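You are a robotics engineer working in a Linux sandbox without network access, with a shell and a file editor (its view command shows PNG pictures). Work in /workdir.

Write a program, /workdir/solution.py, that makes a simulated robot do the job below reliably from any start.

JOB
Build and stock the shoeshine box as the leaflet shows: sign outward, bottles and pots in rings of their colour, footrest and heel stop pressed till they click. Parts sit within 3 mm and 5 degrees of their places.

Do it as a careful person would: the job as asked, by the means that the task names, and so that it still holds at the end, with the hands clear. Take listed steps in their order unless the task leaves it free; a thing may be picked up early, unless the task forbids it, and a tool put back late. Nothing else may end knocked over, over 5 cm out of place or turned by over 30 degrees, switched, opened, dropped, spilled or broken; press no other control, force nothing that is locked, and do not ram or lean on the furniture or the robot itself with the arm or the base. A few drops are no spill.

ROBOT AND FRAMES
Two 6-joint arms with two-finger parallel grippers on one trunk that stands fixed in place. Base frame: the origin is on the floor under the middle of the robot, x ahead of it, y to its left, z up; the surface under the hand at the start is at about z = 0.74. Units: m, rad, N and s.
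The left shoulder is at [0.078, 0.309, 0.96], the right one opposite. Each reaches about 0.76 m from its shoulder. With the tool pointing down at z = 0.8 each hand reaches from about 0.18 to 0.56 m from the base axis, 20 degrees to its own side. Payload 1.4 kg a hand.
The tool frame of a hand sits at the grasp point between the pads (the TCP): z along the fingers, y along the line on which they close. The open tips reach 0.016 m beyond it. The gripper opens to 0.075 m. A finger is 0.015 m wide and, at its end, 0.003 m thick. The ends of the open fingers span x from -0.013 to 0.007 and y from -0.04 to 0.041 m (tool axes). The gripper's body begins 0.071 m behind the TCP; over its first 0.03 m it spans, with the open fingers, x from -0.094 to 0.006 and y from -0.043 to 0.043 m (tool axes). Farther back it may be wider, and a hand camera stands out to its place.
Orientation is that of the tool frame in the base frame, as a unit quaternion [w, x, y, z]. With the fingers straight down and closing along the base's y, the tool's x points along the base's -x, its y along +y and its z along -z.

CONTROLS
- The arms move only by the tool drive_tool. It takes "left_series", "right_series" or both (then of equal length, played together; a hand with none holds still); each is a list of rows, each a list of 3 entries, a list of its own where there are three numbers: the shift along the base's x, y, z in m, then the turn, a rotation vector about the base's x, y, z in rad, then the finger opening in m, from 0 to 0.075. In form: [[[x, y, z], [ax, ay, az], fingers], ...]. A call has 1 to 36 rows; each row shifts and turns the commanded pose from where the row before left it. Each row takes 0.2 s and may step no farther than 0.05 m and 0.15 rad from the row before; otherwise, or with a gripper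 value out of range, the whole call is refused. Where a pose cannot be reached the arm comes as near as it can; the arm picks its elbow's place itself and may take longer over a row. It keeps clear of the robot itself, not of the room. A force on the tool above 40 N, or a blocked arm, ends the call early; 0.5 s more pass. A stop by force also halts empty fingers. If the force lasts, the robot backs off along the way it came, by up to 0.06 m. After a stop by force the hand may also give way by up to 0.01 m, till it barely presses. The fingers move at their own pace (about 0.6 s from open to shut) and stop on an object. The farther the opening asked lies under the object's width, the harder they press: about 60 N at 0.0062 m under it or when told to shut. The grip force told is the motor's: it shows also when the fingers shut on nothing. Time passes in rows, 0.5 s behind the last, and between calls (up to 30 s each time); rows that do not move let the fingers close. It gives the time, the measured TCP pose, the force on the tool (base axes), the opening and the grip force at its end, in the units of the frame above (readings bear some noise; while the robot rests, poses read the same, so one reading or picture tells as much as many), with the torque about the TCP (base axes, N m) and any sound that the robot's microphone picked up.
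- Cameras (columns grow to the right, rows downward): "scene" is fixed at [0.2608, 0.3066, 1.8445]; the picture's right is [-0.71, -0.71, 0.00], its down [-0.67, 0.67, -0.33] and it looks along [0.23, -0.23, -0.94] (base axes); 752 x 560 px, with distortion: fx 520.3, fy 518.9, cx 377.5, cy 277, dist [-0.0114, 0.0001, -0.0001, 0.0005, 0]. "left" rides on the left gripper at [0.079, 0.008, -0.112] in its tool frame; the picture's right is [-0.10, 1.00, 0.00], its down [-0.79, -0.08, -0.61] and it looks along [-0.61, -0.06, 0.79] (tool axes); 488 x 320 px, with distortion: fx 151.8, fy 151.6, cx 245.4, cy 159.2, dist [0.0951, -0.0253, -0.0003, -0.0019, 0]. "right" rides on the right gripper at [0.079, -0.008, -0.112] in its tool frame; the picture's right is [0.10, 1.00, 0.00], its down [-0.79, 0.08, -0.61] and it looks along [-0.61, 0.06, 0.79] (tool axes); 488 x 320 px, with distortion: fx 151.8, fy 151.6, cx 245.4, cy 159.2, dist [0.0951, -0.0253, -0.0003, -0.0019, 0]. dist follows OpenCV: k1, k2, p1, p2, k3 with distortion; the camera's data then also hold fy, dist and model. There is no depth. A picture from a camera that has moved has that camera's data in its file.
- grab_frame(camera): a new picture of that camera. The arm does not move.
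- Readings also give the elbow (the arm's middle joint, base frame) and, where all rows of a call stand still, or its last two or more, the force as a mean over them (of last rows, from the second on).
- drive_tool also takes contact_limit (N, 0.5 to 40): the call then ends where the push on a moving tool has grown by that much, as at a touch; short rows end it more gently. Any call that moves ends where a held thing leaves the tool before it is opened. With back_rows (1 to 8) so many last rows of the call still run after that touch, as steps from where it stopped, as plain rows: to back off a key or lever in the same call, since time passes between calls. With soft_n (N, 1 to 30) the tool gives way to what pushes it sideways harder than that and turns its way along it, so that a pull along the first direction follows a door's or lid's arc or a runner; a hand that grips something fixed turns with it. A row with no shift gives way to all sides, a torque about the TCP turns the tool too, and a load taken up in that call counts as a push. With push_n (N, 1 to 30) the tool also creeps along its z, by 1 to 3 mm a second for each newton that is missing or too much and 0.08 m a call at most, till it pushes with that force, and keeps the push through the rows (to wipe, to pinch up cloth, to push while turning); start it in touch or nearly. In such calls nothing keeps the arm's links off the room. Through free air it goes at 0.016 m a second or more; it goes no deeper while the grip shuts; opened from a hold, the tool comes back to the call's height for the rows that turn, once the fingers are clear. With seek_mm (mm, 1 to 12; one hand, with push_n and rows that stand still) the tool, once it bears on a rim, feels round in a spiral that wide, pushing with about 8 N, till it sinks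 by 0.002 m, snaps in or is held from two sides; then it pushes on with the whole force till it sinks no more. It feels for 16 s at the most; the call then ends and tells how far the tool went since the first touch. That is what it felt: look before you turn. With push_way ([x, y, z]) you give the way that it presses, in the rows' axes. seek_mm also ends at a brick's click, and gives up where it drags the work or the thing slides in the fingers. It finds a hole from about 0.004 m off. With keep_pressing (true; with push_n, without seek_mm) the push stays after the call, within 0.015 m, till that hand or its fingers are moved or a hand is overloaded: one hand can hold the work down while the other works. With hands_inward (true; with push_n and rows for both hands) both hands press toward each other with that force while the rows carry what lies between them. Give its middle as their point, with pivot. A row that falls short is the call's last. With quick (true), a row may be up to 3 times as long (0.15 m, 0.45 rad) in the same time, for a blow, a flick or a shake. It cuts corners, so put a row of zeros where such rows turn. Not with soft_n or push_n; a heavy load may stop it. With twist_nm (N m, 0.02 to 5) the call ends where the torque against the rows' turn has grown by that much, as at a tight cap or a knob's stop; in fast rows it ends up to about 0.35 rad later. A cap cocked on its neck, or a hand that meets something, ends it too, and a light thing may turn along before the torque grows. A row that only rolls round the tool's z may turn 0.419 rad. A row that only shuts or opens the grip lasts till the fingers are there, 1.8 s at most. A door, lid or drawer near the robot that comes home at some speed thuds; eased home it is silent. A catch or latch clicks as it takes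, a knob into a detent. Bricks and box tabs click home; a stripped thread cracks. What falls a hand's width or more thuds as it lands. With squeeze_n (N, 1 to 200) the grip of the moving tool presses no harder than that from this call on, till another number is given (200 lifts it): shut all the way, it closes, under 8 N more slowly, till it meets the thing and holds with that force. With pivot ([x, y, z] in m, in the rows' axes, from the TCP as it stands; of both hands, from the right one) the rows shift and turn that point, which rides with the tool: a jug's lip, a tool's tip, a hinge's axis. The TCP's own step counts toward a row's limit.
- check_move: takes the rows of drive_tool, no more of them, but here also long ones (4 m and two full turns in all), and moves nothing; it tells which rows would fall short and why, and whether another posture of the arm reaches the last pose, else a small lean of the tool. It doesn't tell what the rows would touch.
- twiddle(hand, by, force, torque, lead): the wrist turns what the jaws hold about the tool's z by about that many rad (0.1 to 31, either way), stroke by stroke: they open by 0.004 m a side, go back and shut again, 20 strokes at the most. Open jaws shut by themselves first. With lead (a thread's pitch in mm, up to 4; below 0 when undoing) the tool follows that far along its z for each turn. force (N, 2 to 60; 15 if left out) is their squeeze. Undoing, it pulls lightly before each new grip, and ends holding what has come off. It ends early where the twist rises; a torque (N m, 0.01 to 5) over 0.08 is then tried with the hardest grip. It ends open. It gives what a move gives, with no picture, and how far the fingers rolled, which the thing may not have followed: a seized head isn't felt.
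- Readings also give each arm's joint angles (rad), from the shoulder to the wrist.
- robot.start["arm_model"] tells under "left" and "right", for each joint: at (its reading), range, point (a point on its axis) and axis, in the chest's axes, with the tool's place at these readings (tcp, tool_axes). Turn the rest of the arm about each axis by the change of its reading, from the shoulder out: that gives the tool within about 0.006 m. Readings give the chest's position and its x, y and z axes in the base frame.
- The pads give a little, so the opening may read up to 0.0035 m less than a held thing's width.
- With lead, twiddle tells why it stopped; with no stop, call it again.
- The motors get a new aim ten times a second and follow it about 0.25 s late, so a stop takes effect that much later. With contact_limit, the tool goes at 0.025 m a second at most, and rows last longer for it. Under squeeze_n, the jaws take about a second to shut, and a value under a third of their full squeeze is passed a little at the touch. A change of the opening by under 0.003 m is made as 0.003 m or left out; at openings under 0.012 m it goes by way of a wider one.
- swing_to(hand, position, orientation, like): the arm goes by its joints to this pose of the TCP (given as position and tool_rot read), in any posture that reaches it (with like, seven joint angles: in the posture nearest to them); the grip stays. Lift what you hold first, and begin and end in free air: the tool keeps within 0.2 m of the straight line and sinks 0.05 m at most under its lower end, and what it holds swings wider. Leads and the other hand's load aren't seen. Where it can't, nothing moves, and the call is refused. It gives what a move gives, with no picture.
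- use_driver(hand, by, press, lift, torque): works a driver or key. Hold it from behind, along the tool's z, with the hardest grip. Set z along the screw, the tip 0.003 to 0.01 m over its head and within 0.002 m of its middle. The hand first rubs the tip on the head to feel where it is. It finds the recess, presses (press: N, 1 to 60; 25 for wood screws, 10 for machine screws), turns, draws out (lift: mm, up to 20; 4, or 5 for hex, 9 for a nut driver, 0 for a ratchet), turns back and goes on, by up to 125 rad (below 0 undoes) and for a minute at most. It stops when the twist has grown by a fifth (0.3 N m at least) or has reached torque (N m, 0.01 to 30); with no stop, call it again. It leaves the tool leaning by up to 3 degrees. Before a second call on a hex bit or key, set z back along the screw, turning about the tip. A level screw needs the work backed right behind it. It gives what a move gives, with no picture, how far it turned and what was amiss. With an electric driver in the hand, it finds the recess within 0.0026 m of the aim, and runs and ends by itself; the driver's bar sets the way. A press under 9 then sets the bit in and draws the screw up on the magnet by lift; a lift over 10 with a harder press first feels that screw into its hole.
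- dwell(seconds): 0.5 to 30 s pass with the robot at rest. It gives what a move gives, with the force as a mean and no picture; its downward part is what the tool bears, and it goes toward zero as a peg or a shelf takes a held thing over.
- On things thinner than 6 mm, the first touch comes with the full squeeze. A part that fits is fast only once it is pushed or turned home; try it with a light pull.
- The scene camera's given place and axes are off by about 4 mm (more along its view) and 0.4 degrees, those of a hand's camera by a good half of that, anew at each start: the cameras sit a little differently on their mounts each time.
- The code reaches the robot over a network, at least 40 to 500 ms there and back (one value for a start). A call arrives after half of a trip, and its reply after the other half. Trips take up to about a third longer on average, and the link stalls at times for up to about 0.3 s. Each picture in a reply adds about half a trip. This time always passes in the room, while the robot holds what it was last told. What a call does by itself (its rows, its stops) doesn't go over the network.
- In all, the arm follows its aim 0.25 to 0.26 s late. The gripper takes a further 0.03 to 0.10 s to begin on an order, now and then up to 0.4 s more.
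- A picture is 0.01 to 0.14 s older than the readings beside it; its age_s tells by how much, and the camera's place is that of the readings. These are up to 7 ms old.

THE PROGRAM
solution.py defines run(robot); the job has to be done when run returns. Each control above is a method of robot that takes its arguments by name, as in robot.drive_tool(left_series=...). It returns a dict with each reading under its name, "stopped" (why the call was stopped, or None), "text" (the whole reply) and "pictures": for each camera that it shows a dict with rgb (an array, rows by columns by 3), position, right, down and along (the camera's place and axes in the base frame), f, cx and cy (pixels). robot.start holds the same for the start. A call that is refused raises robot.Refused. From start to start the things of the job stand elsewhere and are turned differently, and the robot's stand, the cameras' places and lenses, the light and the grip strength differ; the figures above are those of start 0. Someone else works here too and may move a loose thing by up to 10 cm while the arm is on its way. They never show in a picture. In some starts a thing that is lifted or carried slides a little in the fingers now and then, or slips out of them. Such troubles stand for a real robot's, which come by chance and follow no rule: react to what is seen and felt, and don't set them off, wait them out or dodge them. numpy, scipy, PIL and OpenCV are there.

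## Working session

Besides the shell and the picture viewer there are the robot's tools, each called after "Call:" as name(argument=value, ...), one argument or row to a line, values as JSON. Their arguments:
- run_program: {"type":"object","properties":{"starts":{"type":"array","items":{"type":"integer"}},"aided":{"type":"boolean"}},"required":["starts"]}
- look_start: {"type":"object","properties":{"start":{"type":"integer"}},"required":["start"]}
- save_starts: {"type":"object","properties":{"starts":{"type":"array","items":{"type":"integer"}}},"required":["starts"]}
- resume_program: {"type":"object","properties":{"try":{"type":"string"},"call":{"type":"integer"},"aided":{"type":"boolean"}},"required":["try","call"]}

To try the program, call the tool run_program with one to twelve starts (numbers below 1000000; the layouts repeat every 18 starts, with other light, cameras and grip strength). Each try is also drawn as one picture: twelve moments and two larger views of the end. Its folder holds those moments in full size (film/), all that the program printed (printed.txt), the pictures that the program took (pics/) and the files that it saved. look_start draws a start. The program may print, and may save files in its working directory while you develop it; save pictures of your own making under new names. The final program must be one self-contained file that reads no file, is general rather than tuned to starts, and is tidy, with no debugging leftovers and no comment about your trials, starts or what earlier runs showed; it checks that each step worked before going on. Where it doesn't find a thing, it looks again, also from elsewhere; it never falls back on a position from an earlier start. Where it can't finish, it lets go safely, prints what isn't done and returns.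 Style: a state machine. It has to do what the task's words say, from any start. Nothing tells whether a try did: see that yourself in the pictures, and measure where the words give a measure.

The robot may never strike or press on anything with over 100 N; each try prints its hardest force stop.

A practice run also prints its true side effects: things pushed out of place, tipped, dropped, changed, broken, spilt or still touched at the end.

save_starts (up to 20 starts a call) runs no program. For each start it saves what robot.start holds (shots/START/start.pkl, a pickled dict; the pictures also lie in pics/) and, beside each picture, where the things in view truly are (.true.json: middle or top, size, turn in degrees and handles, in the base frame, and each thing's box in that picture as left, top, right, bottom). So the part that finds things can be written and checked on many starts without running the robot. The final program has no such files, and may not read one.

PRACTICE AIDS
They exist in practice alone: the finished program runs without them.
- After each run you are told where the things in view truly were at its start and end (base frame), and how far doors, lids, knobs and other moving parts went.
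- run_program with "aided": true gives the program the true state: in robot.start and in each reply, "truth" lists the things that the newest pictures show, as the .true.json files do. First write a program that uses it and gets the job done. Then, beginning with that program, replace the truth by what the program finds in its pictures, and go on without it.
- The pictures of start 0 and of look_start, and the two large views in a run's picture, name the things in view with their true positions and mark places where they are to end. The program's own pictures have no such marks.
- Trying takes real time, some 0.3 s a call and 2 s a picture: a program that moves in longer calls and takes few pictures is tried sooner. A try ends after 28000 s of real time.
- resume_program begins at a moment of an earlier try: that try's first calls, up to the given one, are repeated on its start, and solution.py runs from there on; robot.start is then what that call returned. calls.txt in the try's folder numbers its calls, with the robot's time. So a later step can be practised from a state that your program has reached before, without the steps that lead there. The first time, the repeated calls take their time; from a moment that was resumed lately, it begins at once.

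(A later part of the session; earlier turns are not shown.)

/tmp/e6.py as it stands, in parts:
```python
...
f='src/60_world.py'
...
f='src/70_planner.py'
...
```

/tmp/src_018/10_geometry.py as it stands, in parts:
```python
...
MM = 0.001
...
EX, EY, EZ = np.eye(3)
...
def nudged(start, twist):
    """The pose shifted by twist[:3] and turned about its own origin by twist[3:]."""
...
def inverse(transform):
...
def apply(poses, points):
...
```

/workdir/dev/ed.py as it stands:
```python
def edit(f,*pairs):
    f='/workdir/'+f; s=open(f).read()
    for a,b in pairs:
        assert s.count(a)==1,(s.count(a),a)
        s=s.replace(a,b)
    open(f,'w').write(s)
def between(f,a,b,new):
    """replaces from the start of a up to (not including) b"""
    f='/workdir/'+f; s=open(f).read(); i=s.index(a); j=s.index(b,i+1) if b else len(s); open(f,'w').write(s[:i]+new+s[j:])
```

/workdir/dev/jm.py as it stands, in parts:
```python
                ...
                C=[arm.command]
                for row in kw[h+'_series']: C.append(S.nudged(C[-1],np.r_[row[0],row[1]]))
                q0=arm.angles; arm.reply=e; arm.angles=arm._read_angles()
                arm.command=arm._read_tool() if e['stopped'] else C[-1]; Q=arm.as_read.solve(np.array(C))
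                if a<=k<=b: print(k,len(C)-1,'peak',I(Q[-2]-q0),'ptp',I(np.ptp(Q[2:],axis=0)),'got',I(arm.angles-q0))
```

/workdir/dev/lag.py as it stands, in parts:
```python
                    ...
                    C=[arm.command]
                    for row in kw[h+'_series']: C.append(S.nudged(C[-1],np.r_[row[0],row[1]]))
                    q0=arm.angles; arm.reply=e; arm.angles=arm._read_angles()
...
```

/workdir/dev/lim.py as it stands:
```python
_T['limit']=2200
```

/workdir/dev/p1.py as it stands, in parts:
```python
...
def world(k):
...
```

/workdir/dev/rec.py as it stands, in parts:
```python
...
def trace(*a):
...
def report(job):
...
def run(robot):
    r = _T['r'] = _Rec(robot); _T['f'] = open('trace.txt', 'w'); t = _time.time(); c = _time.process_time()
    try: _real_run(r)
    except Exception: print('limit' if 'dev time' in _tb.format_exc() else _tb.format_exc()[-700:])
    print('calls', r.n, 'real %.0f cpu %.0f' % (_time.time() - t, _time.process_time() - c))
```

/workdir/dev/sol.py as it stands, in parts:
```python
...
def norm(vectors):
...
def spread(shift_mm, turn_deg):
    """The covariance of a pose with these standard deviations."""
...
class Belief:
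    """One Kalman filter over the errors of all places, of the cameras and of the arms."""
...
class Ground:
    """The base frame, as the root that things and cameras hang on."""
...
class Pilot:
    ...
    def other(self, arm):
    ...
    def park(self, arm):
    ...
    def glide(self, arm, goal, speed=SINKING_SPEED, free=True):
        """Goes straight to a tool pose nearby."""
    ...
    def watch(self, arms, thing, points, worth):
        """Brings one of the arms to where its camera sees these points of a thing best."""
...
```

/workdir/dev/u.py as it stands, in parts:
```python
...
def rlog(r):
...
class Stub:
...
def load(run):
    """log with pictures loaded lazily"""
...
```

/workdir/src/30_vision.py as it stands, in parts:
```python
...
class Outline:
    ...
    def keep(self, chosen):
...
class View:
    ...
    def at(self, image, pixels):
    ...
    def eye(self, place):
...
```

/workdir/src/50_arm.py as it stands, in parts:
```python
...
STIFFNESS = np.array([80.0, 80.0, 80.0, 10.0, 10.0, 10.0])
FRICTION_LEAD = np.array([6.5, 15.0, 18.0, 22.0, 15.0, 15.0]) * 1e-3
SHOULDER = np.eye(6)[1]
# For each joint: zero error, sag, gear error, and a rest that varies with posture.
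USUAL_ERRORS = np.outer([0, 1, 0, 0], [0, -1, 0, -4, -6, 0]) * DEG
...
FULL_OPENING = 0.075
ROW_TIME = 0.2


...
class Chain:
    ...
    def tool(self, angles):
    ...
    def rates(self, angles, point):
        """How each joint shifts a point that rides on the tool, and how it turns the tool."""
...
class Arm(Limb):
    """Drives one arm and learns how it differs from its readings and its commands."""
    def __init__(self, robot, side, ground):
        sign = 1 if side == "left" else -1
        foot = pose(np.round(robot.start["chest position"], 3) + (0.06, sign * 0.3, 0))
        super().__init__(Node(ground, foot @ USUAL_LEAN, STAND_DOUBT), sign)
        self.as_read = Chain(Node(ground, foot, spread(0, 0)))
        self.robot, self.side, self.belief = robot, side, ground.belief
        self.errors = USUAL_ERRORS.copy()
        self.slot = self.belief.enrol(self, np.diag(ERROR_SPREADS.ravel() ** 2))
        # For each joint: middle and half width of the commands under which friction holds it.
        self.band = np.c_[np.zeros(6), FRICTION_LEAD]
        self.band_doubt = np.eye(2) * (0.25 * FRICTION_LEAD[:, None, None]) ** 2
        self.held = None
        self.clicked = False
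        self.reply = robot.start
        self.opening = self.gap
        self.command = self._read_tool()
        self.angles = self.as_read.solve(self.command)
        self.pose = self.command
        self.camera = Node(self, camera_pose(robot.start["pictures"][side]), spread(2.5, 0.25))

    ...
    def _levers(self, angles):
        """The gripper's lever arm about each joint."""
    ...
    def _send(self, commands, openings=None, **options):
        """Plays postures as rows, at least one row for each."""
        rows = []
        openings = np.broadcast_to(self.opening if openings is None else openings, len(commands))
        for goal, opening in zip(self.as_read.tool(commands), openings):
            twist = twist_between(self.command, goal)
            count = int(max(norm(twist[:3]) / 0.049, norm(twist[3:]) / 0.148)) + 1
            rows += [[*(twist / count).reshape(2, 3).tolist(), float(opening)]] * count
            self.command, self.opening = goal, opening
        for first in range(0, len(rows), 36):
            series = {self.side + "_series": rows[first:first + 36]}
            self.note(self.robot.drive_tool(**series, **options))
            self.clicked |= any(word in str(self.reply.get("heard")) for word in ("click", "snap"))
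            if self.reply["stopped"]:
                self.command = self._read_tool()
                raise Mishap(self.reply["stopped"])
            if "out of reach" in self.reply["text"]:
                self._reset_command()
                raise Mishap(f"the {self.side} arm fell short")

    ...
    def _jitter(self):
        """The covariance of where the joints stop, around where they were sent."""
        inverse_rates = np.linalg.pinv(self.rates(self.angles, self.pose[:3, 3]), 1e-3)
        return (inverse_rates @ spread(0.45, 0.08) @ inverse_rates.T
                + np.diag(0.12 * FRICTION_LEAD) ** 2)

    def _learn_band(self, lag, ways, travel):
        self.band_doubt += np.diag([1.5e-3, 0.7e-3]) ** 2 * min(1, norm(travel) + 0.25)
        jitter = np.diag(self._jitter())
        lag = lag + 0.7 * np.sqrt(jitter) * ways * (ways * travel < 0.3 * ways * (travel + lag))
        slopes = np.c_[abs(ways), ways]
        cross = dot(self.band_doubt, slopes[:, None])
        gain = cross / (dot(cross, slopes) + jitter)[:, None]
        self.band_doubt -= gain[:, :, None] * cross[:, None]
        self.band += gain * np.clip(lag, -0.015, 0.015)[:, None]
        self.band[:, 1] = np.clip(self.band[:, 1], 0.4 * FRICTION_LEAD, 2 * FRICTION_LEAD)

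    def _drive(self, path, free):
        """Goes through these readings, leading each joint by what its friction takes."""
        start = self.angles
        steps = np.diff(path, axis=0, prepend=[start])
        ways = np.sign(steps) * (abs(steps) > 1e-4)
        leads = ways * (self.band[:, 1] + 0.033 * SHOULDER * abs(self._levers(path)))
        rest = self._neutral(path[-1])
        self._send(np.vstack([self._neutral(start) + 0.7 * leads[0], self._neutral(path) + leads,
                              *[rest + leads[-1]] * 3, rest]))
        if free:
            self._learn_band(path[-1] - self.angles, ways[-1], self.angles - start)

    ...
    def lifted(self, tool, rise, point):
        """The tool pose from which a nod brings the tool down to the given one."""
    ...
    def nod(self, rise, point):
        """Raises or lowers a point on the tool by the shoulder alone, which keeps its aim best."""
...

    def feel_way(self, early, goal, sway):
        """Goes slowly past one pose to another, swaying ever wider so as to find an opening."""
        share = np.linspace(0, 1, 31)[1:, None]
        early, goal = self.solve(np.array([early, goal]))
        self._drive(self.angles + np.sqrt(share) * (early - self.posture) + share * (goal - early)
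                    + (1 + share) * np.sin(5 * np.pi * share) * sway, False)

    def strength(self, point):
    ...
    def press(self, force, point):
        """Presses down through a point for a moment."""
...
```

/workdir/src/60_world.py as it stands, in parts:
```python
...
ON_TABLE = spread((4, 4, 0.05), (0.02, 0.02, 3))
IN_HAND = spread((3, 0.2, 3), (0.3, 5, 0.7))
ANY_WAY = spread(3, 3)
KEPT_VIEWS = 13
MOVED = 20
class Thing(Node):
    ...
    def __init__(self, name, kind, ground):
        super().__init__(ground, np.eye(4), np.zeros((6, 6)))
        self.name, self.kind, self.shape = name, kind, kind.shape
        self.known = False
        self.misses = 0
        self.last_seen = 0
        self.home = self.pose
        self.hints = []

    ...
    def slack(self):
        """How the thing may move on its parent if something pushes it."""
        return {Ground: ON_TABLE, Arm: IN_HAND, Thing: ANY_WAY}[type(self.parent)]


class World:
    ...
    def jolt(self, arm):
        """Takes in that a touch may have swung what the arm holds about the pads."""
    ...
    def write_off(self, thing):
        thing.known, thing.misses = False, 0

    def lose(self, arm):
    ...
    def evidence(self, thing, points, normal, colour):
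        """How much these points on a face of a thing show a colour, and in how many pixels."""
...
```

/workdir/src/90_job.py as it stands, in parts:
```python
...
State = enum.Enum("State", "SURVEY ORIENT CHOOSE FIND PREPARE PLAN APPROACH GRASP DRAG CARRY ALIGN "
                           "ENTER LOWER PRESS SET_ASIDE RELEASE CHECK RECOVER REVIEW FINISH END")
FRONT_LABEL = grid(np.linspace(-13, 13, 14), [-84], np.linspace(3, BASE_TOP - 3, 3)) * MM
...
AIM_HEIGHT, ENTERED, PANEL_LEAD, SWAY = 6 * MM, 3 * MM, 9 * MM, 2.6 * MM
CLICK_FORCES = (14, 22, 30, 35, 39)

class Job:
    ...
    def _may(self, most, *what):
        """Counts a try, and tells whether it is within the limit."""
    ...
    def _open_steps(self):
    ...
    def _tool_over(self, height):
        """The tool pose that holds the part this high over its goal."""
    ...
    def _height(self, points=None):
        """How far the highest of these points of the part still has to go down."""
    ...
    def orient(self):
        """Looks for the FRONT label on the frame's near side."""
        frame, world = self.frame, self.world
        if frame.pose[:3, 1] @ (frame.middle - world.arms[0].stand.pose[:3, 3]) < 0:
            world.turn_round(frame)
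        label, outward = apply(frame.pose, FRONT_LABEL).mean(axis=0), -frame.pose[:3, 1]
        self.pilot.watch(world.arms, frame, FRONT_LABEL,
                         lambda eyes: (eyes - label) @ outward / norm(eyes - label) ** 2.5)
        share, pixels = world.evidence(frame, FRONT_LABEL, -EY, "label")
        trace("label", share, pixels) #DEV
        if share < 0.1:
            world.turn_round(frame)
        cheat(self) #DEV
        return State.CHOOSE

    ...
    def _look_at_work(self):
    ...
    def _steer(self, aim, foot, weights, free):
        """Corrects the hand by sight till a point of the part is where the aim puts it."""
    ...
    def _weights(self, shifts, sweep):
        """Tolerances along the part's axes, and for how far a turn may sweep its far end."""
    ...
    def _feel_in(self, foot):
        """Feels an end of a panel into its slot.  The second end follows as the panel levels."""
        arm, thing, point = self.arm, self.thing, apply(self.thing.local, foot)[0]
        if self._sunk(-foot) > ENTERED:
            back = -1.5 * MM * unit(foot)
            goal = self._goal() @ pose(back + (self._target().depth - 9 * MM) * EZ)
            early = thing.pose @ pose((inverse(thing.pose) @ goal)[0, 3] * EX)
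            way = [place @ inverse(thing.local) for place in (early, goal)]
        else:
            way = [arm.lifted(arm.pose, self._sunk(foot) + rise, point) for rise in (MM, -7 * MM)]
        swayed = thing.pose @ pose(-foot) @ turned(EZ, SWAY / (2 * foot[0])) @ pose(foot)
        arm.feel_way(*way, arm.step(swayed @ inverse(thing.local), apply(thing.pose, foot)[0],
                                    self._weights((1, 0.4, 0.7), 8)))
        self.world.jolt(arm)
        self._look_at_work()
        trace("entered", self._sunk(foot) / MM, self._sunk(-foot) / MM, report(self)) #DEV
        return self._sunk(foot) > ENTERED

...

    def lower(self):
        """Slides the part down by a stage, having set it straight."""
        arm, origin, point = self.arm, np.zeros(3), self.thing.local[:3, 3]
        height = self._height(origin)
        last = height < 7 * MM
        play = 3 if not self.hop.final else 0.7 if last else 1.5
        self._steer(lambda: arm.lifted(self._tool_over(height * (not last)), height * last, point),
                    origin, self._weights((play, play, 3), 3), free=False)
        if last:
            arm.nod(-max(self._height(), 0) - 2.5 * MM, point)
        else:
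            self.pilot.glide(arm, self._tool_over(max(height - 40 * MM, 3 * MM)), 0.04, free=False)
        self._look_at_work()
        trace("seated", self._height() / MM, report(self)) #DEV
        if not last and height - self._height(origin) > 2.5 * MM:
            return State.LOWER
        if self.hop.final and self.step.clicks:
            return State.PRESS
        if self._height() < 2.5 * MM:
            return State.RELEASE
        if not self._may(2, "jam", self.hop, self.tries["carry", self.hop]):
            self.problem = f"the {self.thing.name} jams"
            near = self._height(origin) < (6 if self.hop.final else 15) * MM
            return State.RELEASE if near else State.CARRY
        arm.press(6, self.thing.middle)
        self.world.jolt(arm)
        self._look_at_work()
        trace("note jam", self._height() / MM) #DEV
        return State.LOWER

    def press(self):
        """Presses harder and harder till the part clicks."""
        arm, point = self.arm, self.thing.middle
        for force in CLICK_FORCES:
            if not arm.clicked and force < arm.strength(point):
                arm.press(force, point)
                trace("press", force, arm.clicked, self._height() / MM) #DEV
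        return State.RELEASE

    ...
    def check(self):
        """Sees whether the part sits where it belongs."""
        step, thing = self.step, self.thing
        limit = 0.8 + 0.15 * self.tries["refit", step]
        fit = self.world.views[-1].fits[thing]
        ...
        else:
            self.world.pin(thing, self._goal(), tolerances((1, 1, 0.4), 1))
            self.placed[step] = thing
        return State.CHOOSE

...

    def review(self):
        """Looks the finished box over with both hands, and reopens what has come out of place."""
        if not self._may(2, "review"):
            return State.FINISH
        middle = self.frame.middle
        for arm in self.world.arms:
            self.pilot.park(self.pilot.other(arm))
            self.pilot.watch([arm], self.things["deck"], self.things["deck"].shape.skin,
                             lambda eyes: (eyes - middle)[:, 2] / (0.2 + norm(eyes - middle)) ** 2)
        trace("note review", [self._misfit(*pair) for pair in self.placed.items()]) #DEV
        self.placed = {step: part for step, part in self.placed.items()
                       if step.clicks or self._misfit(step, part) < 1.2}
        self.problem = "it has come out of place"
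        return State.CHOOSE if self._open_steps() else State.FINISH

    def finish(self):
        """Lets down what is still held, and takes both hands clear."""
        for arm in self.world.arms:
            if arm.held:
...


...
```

```bash
cd /workdir/dev && export OMP_NUM_THREADS=1 OPENBLAS_NUM_THREADS=1 && sed -i 's/if a<=k<=b: print(k,len(C)-1/if a<=k<=b and len(C)>3: print(k,len(C)-1/' jm.py && sed -n 40,42p ../runs/020_start3/calls.txt | cut -c1-300; cat > drift.py <<'E'
from u import *; import sol as S, pickle
D=pickle.load(open('lag.pkl','rb'))
for run,h in(('020_start3','left'),('020_start0','left'),('020_start9','left'),('020_start9','right'),('020_start15','left')):
    L=rlog(run); arm=S.Arm(Stub(L[0][2]),h,S.Ground(S.Belief())); ch=arm.as_read
    d=[e for e in D[run] if e['h']==h and e['st'] not in('ENTER','LOWER','PRESS','DRAG')]; kn=np.linspace(0,d[-1]['k'],9)
    rows=[];ys=[]
    for e in d:
        Ji=np.linalg.inv(ch.rates(e['q'],ch.tool(e['q'])[:3,3])); b=np.array([np.interp(e['k'],kn,x) for x in np.eye(9)[1:]])
        for j in range(6):
            if e['got'][j]*e['way'][j]>0.003 and e['q'][2]>-.9 and abs(e['lag'][j])<.09:
                a=np.zeros((6,4)); w=e['way'][j]; l=abs(e['lever'][j])*(j==1); a[j]=1,w,l,w*l
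                rows.append(np.r_[a.ravel(),np.outer(b,Ji[j]).ravel()]); ys.append((e['lag'][j]-e['tip'][j]*e['w']/(80 if j<3 else 10))*1e3)
    A=np.array(rows);y=np.array(ys);c=np.linalg.lstsq(A,y)[0]; c0=np.linalg.lstsq(A[:,:24],y)[0]
    print(run,h,len(y),'res %.1f -> %.1f'%(np.std(y-A[:,:24]@c0),np.std(y-A@c)),'mid',c[:24:4].round(),'half',c[1:24:4].round(),'sl',c[6:8].round()); print(np.rint(c[24:].reshape(8,6).T).astype(int).tolist())
E
python3 drift.py
```

```text
40 110.6 s grab_frame
41 110.9 s grab_frame
42 118.8 s drive_tool
020_start3 left 495 res 10.1 -> 3.9 mid [-0.  0. -3. -0.  3.  1.] half [10.  6. 16. 19. 18. 15.] sl [-10.  60.]
[[-1, -2, 1, 1, 0, 5, 4, 7], [1, 1, -2, -3, 0, -2, -1, 0], [3, 0, -1, -1, -4, -2, -6, -5], [-7, -2, -1, 1, 8, -2, -4, 3], [-7, -1, 2, 0, -1, -7, -2, -4], [1, 6, 7, 5, 4, 1, 1, 5]]
020_start0 left 457 res 6.9 -> 3.6 mid [ 0. -7. -3.  1. -1. -2.] half [ 7.  3. 19. 25. 16. 17.] sl [ 6. 67.]
[[1, 1, -2, 2, 1, 3, 2, 1], [-1, -2, -3, -2, -3, -3, -3, -2], [0, 0, -4, -2, -2, -1, -3, -3], [0, 6, 0, -1, -2, -1, 1, 4], [-1, -7, 6, -2, 2, -4, 0, -4], [1, -4, 4, 8, 3, 7, 3, 3]]
020_start9 left 439 res 6.6 -> 4.5 mid [ 2.  3. -2. -0.  1.  1.] half [ 6.  8. 19. 25. 21. 18.] sl [-14.  58.]
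[[3, 2, 2, 2, 3, 4, 2, 1], [-1, -2, -2, 1, -3, -2, -2, -2], [1, 1, 1, 1, 1, -1, -1, 0], [-1, -2, -6, -2, -3, -3, 1, -2], [-6, -2, -2, 0, -4, -2, -1, -4], [-10, 0, -3, 1, -5, -1, 0, -3]]
020_start9 right 358 res 6.4 -> 4.8 mid [-1.  7. -7.  0.  4. -2.] half [ 5.  6. 21. 24. 17. 18.] sl [-19.  57.]
[[-2, 1, 1, 0, 0, 1, 0, 1], [-4, -1, 0, 0, 1, 0, 0, 0], [-1, 1, 2, 3, 4, 1, 2, 1], [-6, 2, -3, -1, 2, -3, -4, -5], [-2, -3, -3, -2, -3, 0, 2, 4], [-1, 4, -1, 1, -8, -5, -2, -3]]
020_start15 left 592 res 11.9 -> 6.8 mid [  5.  -3. -11.   5.  -5.  -4.] half [10. -0. 20. 19. 17. 12.] sl [-9. 75.]
[[-5, -1, -5, -2, -5, -3, -1, -3], [-4, -2, -7, -3, -9, -9, 2, -5], [-5, -3, -4, -2, -5, -5, -1, -2], [10, 1, 4, 5, -2, -2, 4, 1], [9, 0, 8, 0, 4, 3, 0, 9], [-9, 8, -10, 1, -5, 2, 2, -2]]
```

```bash
cd /workdir/dev && export OMP_NUM_THREADS=1 OPENBLAS_NUM_THREADS=1 && cat > drift2.py <<'E'
from u import *; import sol as S, pickle
D=pickle.load(open('lag.pkl','rb'))
P=np.r_[1,1,1,0,0,0];R=1-P
H={}
for nm,m in(('p',P),('r',R)):
  for dec in(2,3,4):
    H[f'{nm}row{dec}']=lambda r,m=m,dec=dec:(r-np.round(r,dec)).sum(0)*m
    H[f'{nm}call{dec}']=lambda r,m=m,dec=dec:(r.sum(0)-np.round(r.sum(0),dec))*m
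  for t in(2e-4,5e-4,1e-3,2e-3): H[f'{nm}small{t}']=lambda r,m=m,t=t:(r*(np.linalg.norm(r*m,axis=1)<t)[:,None]).sum(0)*m
for run,h in(('020_start3','left'),('020_start0','left'),('020_start9','left'),('020_start9','right')):
    L=rlog(run); arm=S.Arm(Stub(L[0][2]),h,S.Ground(S.Belief())); ch=arm.as_read
    k=0; cum={n:np.zeros(6) for n in H}; at={}
    for n,kw,e in L[1:]:
        if n in('drive_tool','grab_frame','dwell','swing_to'): k+=1
        if n=='drive_tool' and h+'_series' in kw:
            r=np.array([np.r_[x[0],x[1]] for x in kw[h+'_series']]); cum={n:(cum[n]+f(r))*(not e['stopped']) for n,f in H.items()}; at[k]=np.array(list(cum.values()))
    d=[e for e in D[run] if e['h']==h and e['st'] not in('ENTER','LOWER','PRESS','DRAG')]
    rows=[];ys=[]
    for e in d:
        Ji=np.linalg.inv(ch.rates(e['q'],ch.tool(e['q'])[:3,3]))
        for j in range(6):
            if e['got'][j]*e['way'][j]>0.003 and e['q'][2]>-.9 and abs(e['lag'][j])<.09:
                a=np.zeros((6,4)); w=e['way'][j]; l=abs(e['lever'][j])*(j==1); a[j]=1,w,l,w*l
                rows.append(np.r_[a.ravel(),at[e['k']]@Ji[j]]); ys.append((e['lag'][j]-e['tip'][j]*e['w']/(80 if j<3 else 10))*1e3)
    A=np.array(rows);y=np.array(ys); o=[]
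    for i,n in enumerate(H):
        B=np.c_[A[:,:24],A[:,24+i]]; c=np.linalg.lstsq(B,y)[0]; o.append((round(float(np.std(y-B@c)),1),n,round(float(c[-1]),2)))
    print(run,h,sorted(o)[:4],max(o)[0])
E
python3 drift2.py
```

```text
020_start3 left [(5.5, 'prow4', 1053.57), (9.2, 'pcall3', 167.84), (9.5, 'rsmall0.002', -761.29), (9.6, 'pcall4', 1898.07)] 10.1
020_start0 left [(4.2, 'prow4', 1043.53), (6.3, 'pcall2', -46.27), (6.6, 'rcall2', 55.59), (6.6, 'rrow4', -1405.31)] 6.9
020_start9 left [(5.5, 'prow4', 874.26), (6.2, 'pcall4', -1201.29), (6.3, 'psmall0.0005', 44.37), (6.3, 'rrow2', -7.66)] 6.6
020_start9 right [(5.4, 'prow4', 1491.35), (5.5, 'rsmall0.0005', 3725.82), (5.6, 'rsmall0.0002', 1832.99), (5.9, 'pcall2', 32.82)] 6.4
```

```bash
cd /workdir/dev && export OMP_NUM_THREADS=1 OPENBLAS_NUM_THREADS=1 && sed -i 's/np.r_\[row\[0\],row\[1\]\]/np.r_[np.round(row[0],4),row[1]]/' lag.py && python3 lag.py 020 && python3 drift2.py && python3 drift.py
```

```text
020_start3 left [(5.0, 'rrow4', -2370.44), (5.5, 'prow3', 2.31), (5.5, 'psmall0.0005', 14.99), (5.5, 'rcall2', 32.48)] 5.7
020_start0 left [(4.4, 'prow2', 0.8), (4.4, 'prow3', 3.25), (4.4, 'psmall0.0005', 11.93), (4.4, 'psmall0.001', 2.36)] 4.5
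020_start9 left [(5.8, 'psmall0.0002', -603.94), (5.8, 'rcall2', -42.51), (5.9, 'pcall2', -6.35), (5.9, 'pcall3', -33.13)] 5.9
020_start9 right [(5.3, 'rsmall0.0002', 975.54), (5.3, 'rsmall0.0005', 2182.34), (5.4, 'pcall2', 18.25), (5.4, 'rcall3', 503.44)] 5.6
020_start3 left 508 res 5.7 -> 4.0 mid [-1.  0. -2. -1.  1.  0.] half [ 9.  7. 17. 19. 17. 14.] sl [-8. 58.]
[[1, 0, 1, 1, 0, 1, -1, 3], [0, 2, 0, 0, 1, -1, 0, 0], [4, 2, 1, 1, -1, 2, -1, -1], [-5, -2, -2, 1, 7, -5, -3, 2], [-9, -2, 1, -2, -3, -10, -1, -5], [3, 7, 9, 5, 6, 5, 5, 5]]
020_start0 left 466 res 4.5 -> 3.8 mid [ 1. -5. -3.  2. -1. -1.] half [ 7.  5. 19. 25. 16. 16.] sl [ 5. 62.]
[[0, 2, -1, 1, -1, 1, 0, 0], [-1, -2, 0, 0, 0, 0, 1, 1], [1, 3, -1, 1, 0, 1, 0, -1], [0, 0, -2, -1, -2, -1, 1, 3], [-4, -13, 2, -5, -1, -7, -1, -5], [-1, -4, 4, 7, 3, 6, 3, 1]]
020_start9 left 448 res 5.9 -> 5.0 mid [ 2.  2. -3.  0.  1.  1.] half [ 6.  7. 18. 25. 20. 17.] sl [-11.  59.]
[[2, 0, -1, 0, 0, 2, 0, 1], [-1, -1, 0, 2, -2, 1, 0, -1], [2, 0, 1, 1, 2, 0, 0, 1], [0, -4, -5, -2, -3, -3, -1, -1], [-9, 0, -3, 0, -5, -2, 0, -5], [-9, 0, -3, 1, -6, -2, 0, -4]]
020_start9 right 366 res 5.6 -> 4.7 mid [-0.  6. -7.  0.  4. -1.] half [ 4.  7. 21. 24. 16. 17.] sl [-18.  55.]
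[[0, 0, 0, 1, 0, 1, 0, 0], [-4, -1, 0, -1, 0, -1, -1, -1], [-1, 1, 1, 1, 2, 1, 0, 0], [-4, 1, -3, -1, 2, -3, -4, -4], [-2, -4, -3, -3, -3, 0, 2, 5], [-5, 4, -1, 2, -7, -7, -3, -3]]
020_start15 left 614 res 6.7 -> 5.6 mid [ 3. -4. -7.  0. -5. -3.] half [ 9.  1. 18. 17. 17. 12.] sl [ 2. 72.]
[[-2, 0, -1, 1, -1, 0, -1, -2], [-3, 0, -3, -1, -2, -1, 1, -2], [0, 1, 2, 1, 1, 1, 1, -1], [8, 1, 1, 4, -4, 0, 3, 1], [3, -2, 1, -4, 0, -1, -2, 10], [-6, 8, -2, 1, -3, 0, 5, -5]]
```

```bash
cd /workdir/dev && export OMP_NUM_THREADS=1 OPENBLAS_NUM_THREADS=1 && python3 lag.py 020 019 017 && cat > lagr.py <<'E'
import pickle,numpy as np,sol as S
from u import *
D=pickle.load(open('lag.pkl','rb'))
G=[(r,h) for r in D for h in('left','right') if sum(e['h']==h for e in D[r])>60]; print(len(G))
for j in range(6):
  rows=[];ys=[];E=[]
  for i,(run,h) in enumerate(G):
    for e in D[run]:
      if e['h']==h and e['got'][j]*e['way'][j]>0.003 and e['st'] not in('ENTER','LOWER','PRESS','DRAG') and e['q'][2]>-0.9:
        a=np.zeros(2*len(G)+3); w=e['way'][j]; l=abs(e['lever'][j if j in(1,2,3,4) else 1]); a[2*i]=1;a[2*i+1]=w;a[-3]=l*np.sign(e['lever'][j]) if j in (1,2,3,4) else 0;a[-2]=w*l;a[-1]=w*(abs(e['got'][j])>.03)
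        rows.append(a); ys.append((e['lag'][j]-e['tip'][j]*e['w']/(80 if j<3 else 10))*1e3); E.append(e)
  A=np.array(rows);y=np.array(ys);w=np.ones(len(y))
  for _ in range(8): c=np.linalg.lstsq(A*w[:,None],y*w)[0]; r=y-A@c; w=1/np.sqrt(1+(r/8)**2)
  near=np.array([np.linalg.norm(a['q']-b['q'])<.15 and a['h']==b['h'] for a,b in zip(E,E[1:])]); same=np.array([a['way'][j]==b['way'][j] for a,b in zip(E,E[1:])]); rc=np.clip(r,-12,12)
  cc=lambda m:np.corrcoef(rc[1:][m],rc[:-1][m])[0,1]
  print(j,len(y),'res %.1f'%(1.48*np.median(abs(r))),'slopes',c[-3:].round(1),'mid %.1f+-%.1f half %.1f+-%.1f'%(np.median(c[:-3:2]),c[:-3:2].std(),np.median(c[1:-3:2]),c[1:-3:2].std()),'corr near same %.2f opp %.2f far %.2f'%(cc(near&same),cc(near&~same),cc(~near)))
E
python3 lagr.py
```

```text
11
0 493 res 2.6 slopes [ 0.  -6.  -3.1] mid -0.1+-0.7 half 11.6+-1.1 corr near same 0.33 opp 0.17 far 0.01
1 785 res 3.8 slopes [13.4 63.3 -1. ] mid 1.2+-0.9 half 6.1+-1.5 corr near same 0.33 opp 0.30 far 0.15
2 726 res 6.1 slopes [ 6.1 30.7  1.5] mid -1.1+-2.4 half 8.4+-1.5 corr near same 0.40 opp 0.20 far 0.18
3 783 res 6.5 slopes [ 2.3 29.6  2.7] mid -1.1+-1.9 half 18.9+-3.5 corr near same 0.53 opp 0.39 far 0.21
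4 576 res 3.2 slopes [43.9 13.6  0.5] mid 0.3+-1.6 half 16.3+-1.5 corr near same 0.44 opp 0.44 far -0.01
5 645 res 3.2 slopes [-0.   3.4  1. ] mid -0.8+-1.5 half 14.5+-1.8 corr near same 0.33 opp 0.37 far 0.04
```

```bash
cd /workdir/dev
python3 - <<'E'
from ed import *
f='src/50_arm.py'
edit(f,('''FRICTION_LEAD = np.array([6.5, 15.0, 18.0, 22.0, 15.0, 15.0]) * 1e-3
''','''# How far the command has to lead a joint to beat its friction, and how much more per m of lever.
FRICTION_LEAD = np.array([8.5, 6.0, 8.5, 19.5, 16.5, 15.5]) * 1e-3
LOAD_LEAD = np.array([0, 63, 31, 30, 0, 0]) * 1e-3
LEAD_DOUBT = np.array([1.3, 2.0, 2.5, 3.8, 2.0, 2.0]) * 1e-3
'''),
('''SHOULDER = np.eye(6)[1]
''','''SHOULDER, WRIST = np.eye(6)[1], np.eye(6)[3:5]
'''),
('''ROW_TIME = 0.2
''','''ROW_TIME, ROW_DIGITS = 0.2, 4
'''),
('''        # For each joint: middle and half width of the commands under which friction holds it.
        self.band = np.c_[np.zeros(6), FRICTION_LEAD]
        self.band_doubt = np.eye(2) * (0.25 * FRICTION_LEAD[:, None, None]) ** 2
''','''        # For each joint: how the band of commands in which friction holds it is shifted, widened.
        self.band = np.zeros((6, 2))
        self.band_doubt = np.eye(2) * LEAD_DOUBT[:, None, None] ** 2
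'''),
('''            rows += [[*(twist / count).reshape(2, 3).tolist(), float(opening)]] * count
            self.command, self.opening = goal, opening
''','''            row = np.round(twist / count, ROW_DIGITS)
            rows += [[*row.reshape(2, 3).tolist(), float(opening)]] * count
            self.command, self.opening = nudged(self.command, count * row), opening
'''),
('''        return (inverse_rates @ spread(0.45, 0.08) @ inverse_rates.T
                + np.diag(0.12 * FRICTION_LEAD) ** 2)
''','''        return inverse_rates @ spread(0.35, 0.08) @ inverse_rates.T + np.diag(0.8 * LEAD_DOUBT) ** 2
'''),
('''        self.band_doubt += np.diag([1.5e-3, 0.7e-3]) ** 2 * min(1, norm(travel) + 0.25)
        jitter = np.diag(self._jitter())
''','''        keep = np.exp(-(norm(travel) + 0.1) / np.array([1.0, 12.0]))
        lag = lag + self.band[:, 0] * (1 - keep[0])
        self.band *= keep
        self.band_doubt *= np.outer(keep, keep)
        self.band_doubt += np.diag(1 - keep ** 2) * LEAD_DOUBT[:, None, None] ** 2
        jitter = np.diag(self._jitter())
'''),
('''        self.band[:, 1] = np.clip(self.band[:, 1], 0.4 * FRICTION_LEAD, 2 * FRICTION_LEAD)
''',''),
('''        leads = ways * (self.band[:, 1] + 0.033 * SHOULDER * abs(self._levers(path)))
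''','''        leads = ways * (FRICTION_LEAD + LOAD_LEAD * abs(self._levers(path)) + self.band[:, 1])
'''),
('''    def feel_way(self, early, goal, sway):''','''    def feel_way(self, early, goal, sways):'''),
('''        self._drive(self.angles + np.sqrt(share) * (early - self.posture) + share * (goal - early)
                    + (1 + share) * np.sin(5 * np.pi * share) * sway, False)
''','''        waves = (1 + share) * np.sin(np.pi * share * (5, 7)[:len(sways)])
        self._drive(self.angles + np.sqrt(share) * (early - self.posture) + share * (goal - early)
                    + waves @ sways, False)
'''))
f='src/90_job.py'
edit(f,('''        arm.feel_way(*way, arm.step(swayed @ inverse(thing.local), apply(thing.pose, foot)[0],
                                    self._weights((1, 0.4, 0.7), 8)))
''','''        arm.feel_way(*way, [arm.step(swayed @ inverse(thing.local), apply(thing.pose, foot)[0],
                                     self._weights((1, 0.4, 0.7), 8))])
'''))
between(f,'    def lower(self):','    def press(self):','''    def lower(self):
        """Slides the part down by a stage, having set it straight."""
        arm, origin, point = self.arm, np.zeros(3), self.thing.local[:3, 3]
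        height, stall = self._height(origin), ("stall", self.hop, self.tries["carry", self.hop])
        last = height < 8 * MM
        play = 3 if not self.hop.final else 0.8 if last else 1.5
        self._steer(lambda: arm.lifted(self._tool_over(height * (not last)), height * last, point),
                    origin, self._weights((play, play, 3), 3), free=False)
        if last:
            arm.nod(-max(self._height(), 0) - (3 + 4 * self.tries[stall]) * MM, point)
        elif self.tries[stall] % 2:
            arm.feel_way(arm.pose, self._tool_over(height - 8 * MM), WIGGLE * WRIST)
        else:
            self.pilot.glide(arm, self._tool_over(max(height - 40 * MM, 3 * MM)), 0.04, free=False)
        self._look_at_work()
        trace("seated", self._height() / MM, report(self)) #DEV
        if not last and height - self._height(origin) > 2.5 * MM:
            return State.LOWER
        if last and self.hop.final and self.step.clicks:
            return State.PRESS
        if self._height() < 2 * MM:
            return State.RELEASE
        if not self._may(3, *stall):
            self.problem = f"the {self.thing.name} jams"
            return State.RELEASE if self._height(origin) < 6 * MM else State.CARRY
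        self.world.jolt(arm)
        self._look_at_work()
        return State.LOWER

''')
edit(f,('''CLICK_FORCES =''','''WIGGLE = 0.008
CLICK_FORCES ='''),
('''            self.placed[step] = thing
''','''            self.placed[step], thing.seated = thing, True
'''),
('''        share, pixels = world.evidence(frame, FRONT_LABEL, -EY, "label")
        trace("label", share, pixels) #DEV
''','''        share = world.evidence(frame, FRONT_LABEL, -EY, "label")[0]
        trace("label", share) #DEV
'''))
between(f,'    def review(self):','    def finish(self):','''    def review(self):
        """Looks the finished box over with both hands, and reopens steps whose part is gone."""
        if not self._may(2, "review"):
            return State.FINISH
        deck, views = self.things["deck"], []
        for arm in self.world.arms:
            self.pilot.park(self.pilot.other(arm))
            views.append(self.pilot.watch([arm], deck, deck.shape.skin, lambda eyes: (
                eyes - deck.middle)[:, 2] / (0.2 + norm(eyes - deck.middle)) ** 2))
        for step, part in list(self.placed.items()):
            fits = [fit for view in views if view and (fit := view.fits[part]) and fit.shown > 0.5]
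            if fits and not any(fit.good or fit.fill > 0.15 for fit in fits):
                trace("note gone", part.name) #DEV
                self.problem = f"the {part.name} has come out of place"
                self.world.write_off(self.placed.pop(step))
        return State.CHOOSE if self._open_steps() else State.FINISH

''')
f='src/60_world.py'
edit(f,('''        self.known = False
        self.misses = 0
''','''        self.known = self.seated = False
        self.misses = 0
'''),
('''        return {Ground: ON_TABLE, Arm: IN_HAND, Thing: ANY_WAY}[type(self.parent)]
''','''        on_box = IN_SEAT if self.seated else ANY_WAY
        return {Ground: ON_TABLE, Arm: IN_HAND, Thing: on_box}[type(self.parent)]
'''),
('''ANY_WAY = spread(3, 3)
''','''IN_SEAT, ANY_WAY = spread(0.3, 0.3), spread(3, 3)
'''),
('''        thing.known, thing.misses = False, 0
''','''        thing.known, thing.seated, thing.misses = False, False, 0
'''))
E
grep -n -A8 "def nudged\|def twist_between" ../src/10_geometry.py; grep -n "seated" ../runs/020_start9/trace.txt | awk -F: '{print $2}' | awk '$1>815 && $1<905' | cut -c1-60
```

```text
52:def nudged(start, twist):
53-    """The pose shifted by twist[:3] and turned about its own origin by twist[3:]."""
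54-    return pose(start[:3, 3] + twist[:3], rot(twist[3:]) @ start[:3, :3])
55-
56-
57:def twist_between(start, end):
58-    return np.r_[end[:3, 3] - start[:3, 3], rotvec(end[:3, :3] @ start[:3, :3].T)]
59-
60-
61-def inverse(transform):
62-    return np.linalg.inv(transform)
63-
64-
65-def apply(poses, points):
828 1408s seated 3.63 sd[0.29 0.27 0.31] fit 0.96
852 1458s seated 3.19 sd[0.46 0.64 0.65] fit 0.78
854 1460s seated 2.76 sd[0.44 0.63 0.64] fit 0.81
858 1464s seated 2.25 sd[0.44 0.63 0.68] fit 0.90
893 1517s seated 1.64 sd[0.45 0.49 0.28] fit 0.83
```

```bash
cd /workdir/dev && python3 - <<'E'
from ed import *
edit('src/90_job.py',('''        if self._height() < 2 * MM:
''','''        if self._height() < (2 if self.hop.final else 3.5) * MM:
'''))
E
sed -i 's/np.r_\[row\[0\],row\[1\]\]/np.r_[np.round(row[0],4),row[1]]/' jm.py
sed -i "s/print('limit' if 'dev time' in _tb.format_exc() else/print('limit' if r.t > _T['limit'] else/" rec.py
cd .. && echo "_T['limit']=2000" > dev/lim.py && ./build.sh dev/rec.py dev/lim.py && python3 -c "import solution"
```

```text
(no output)
```

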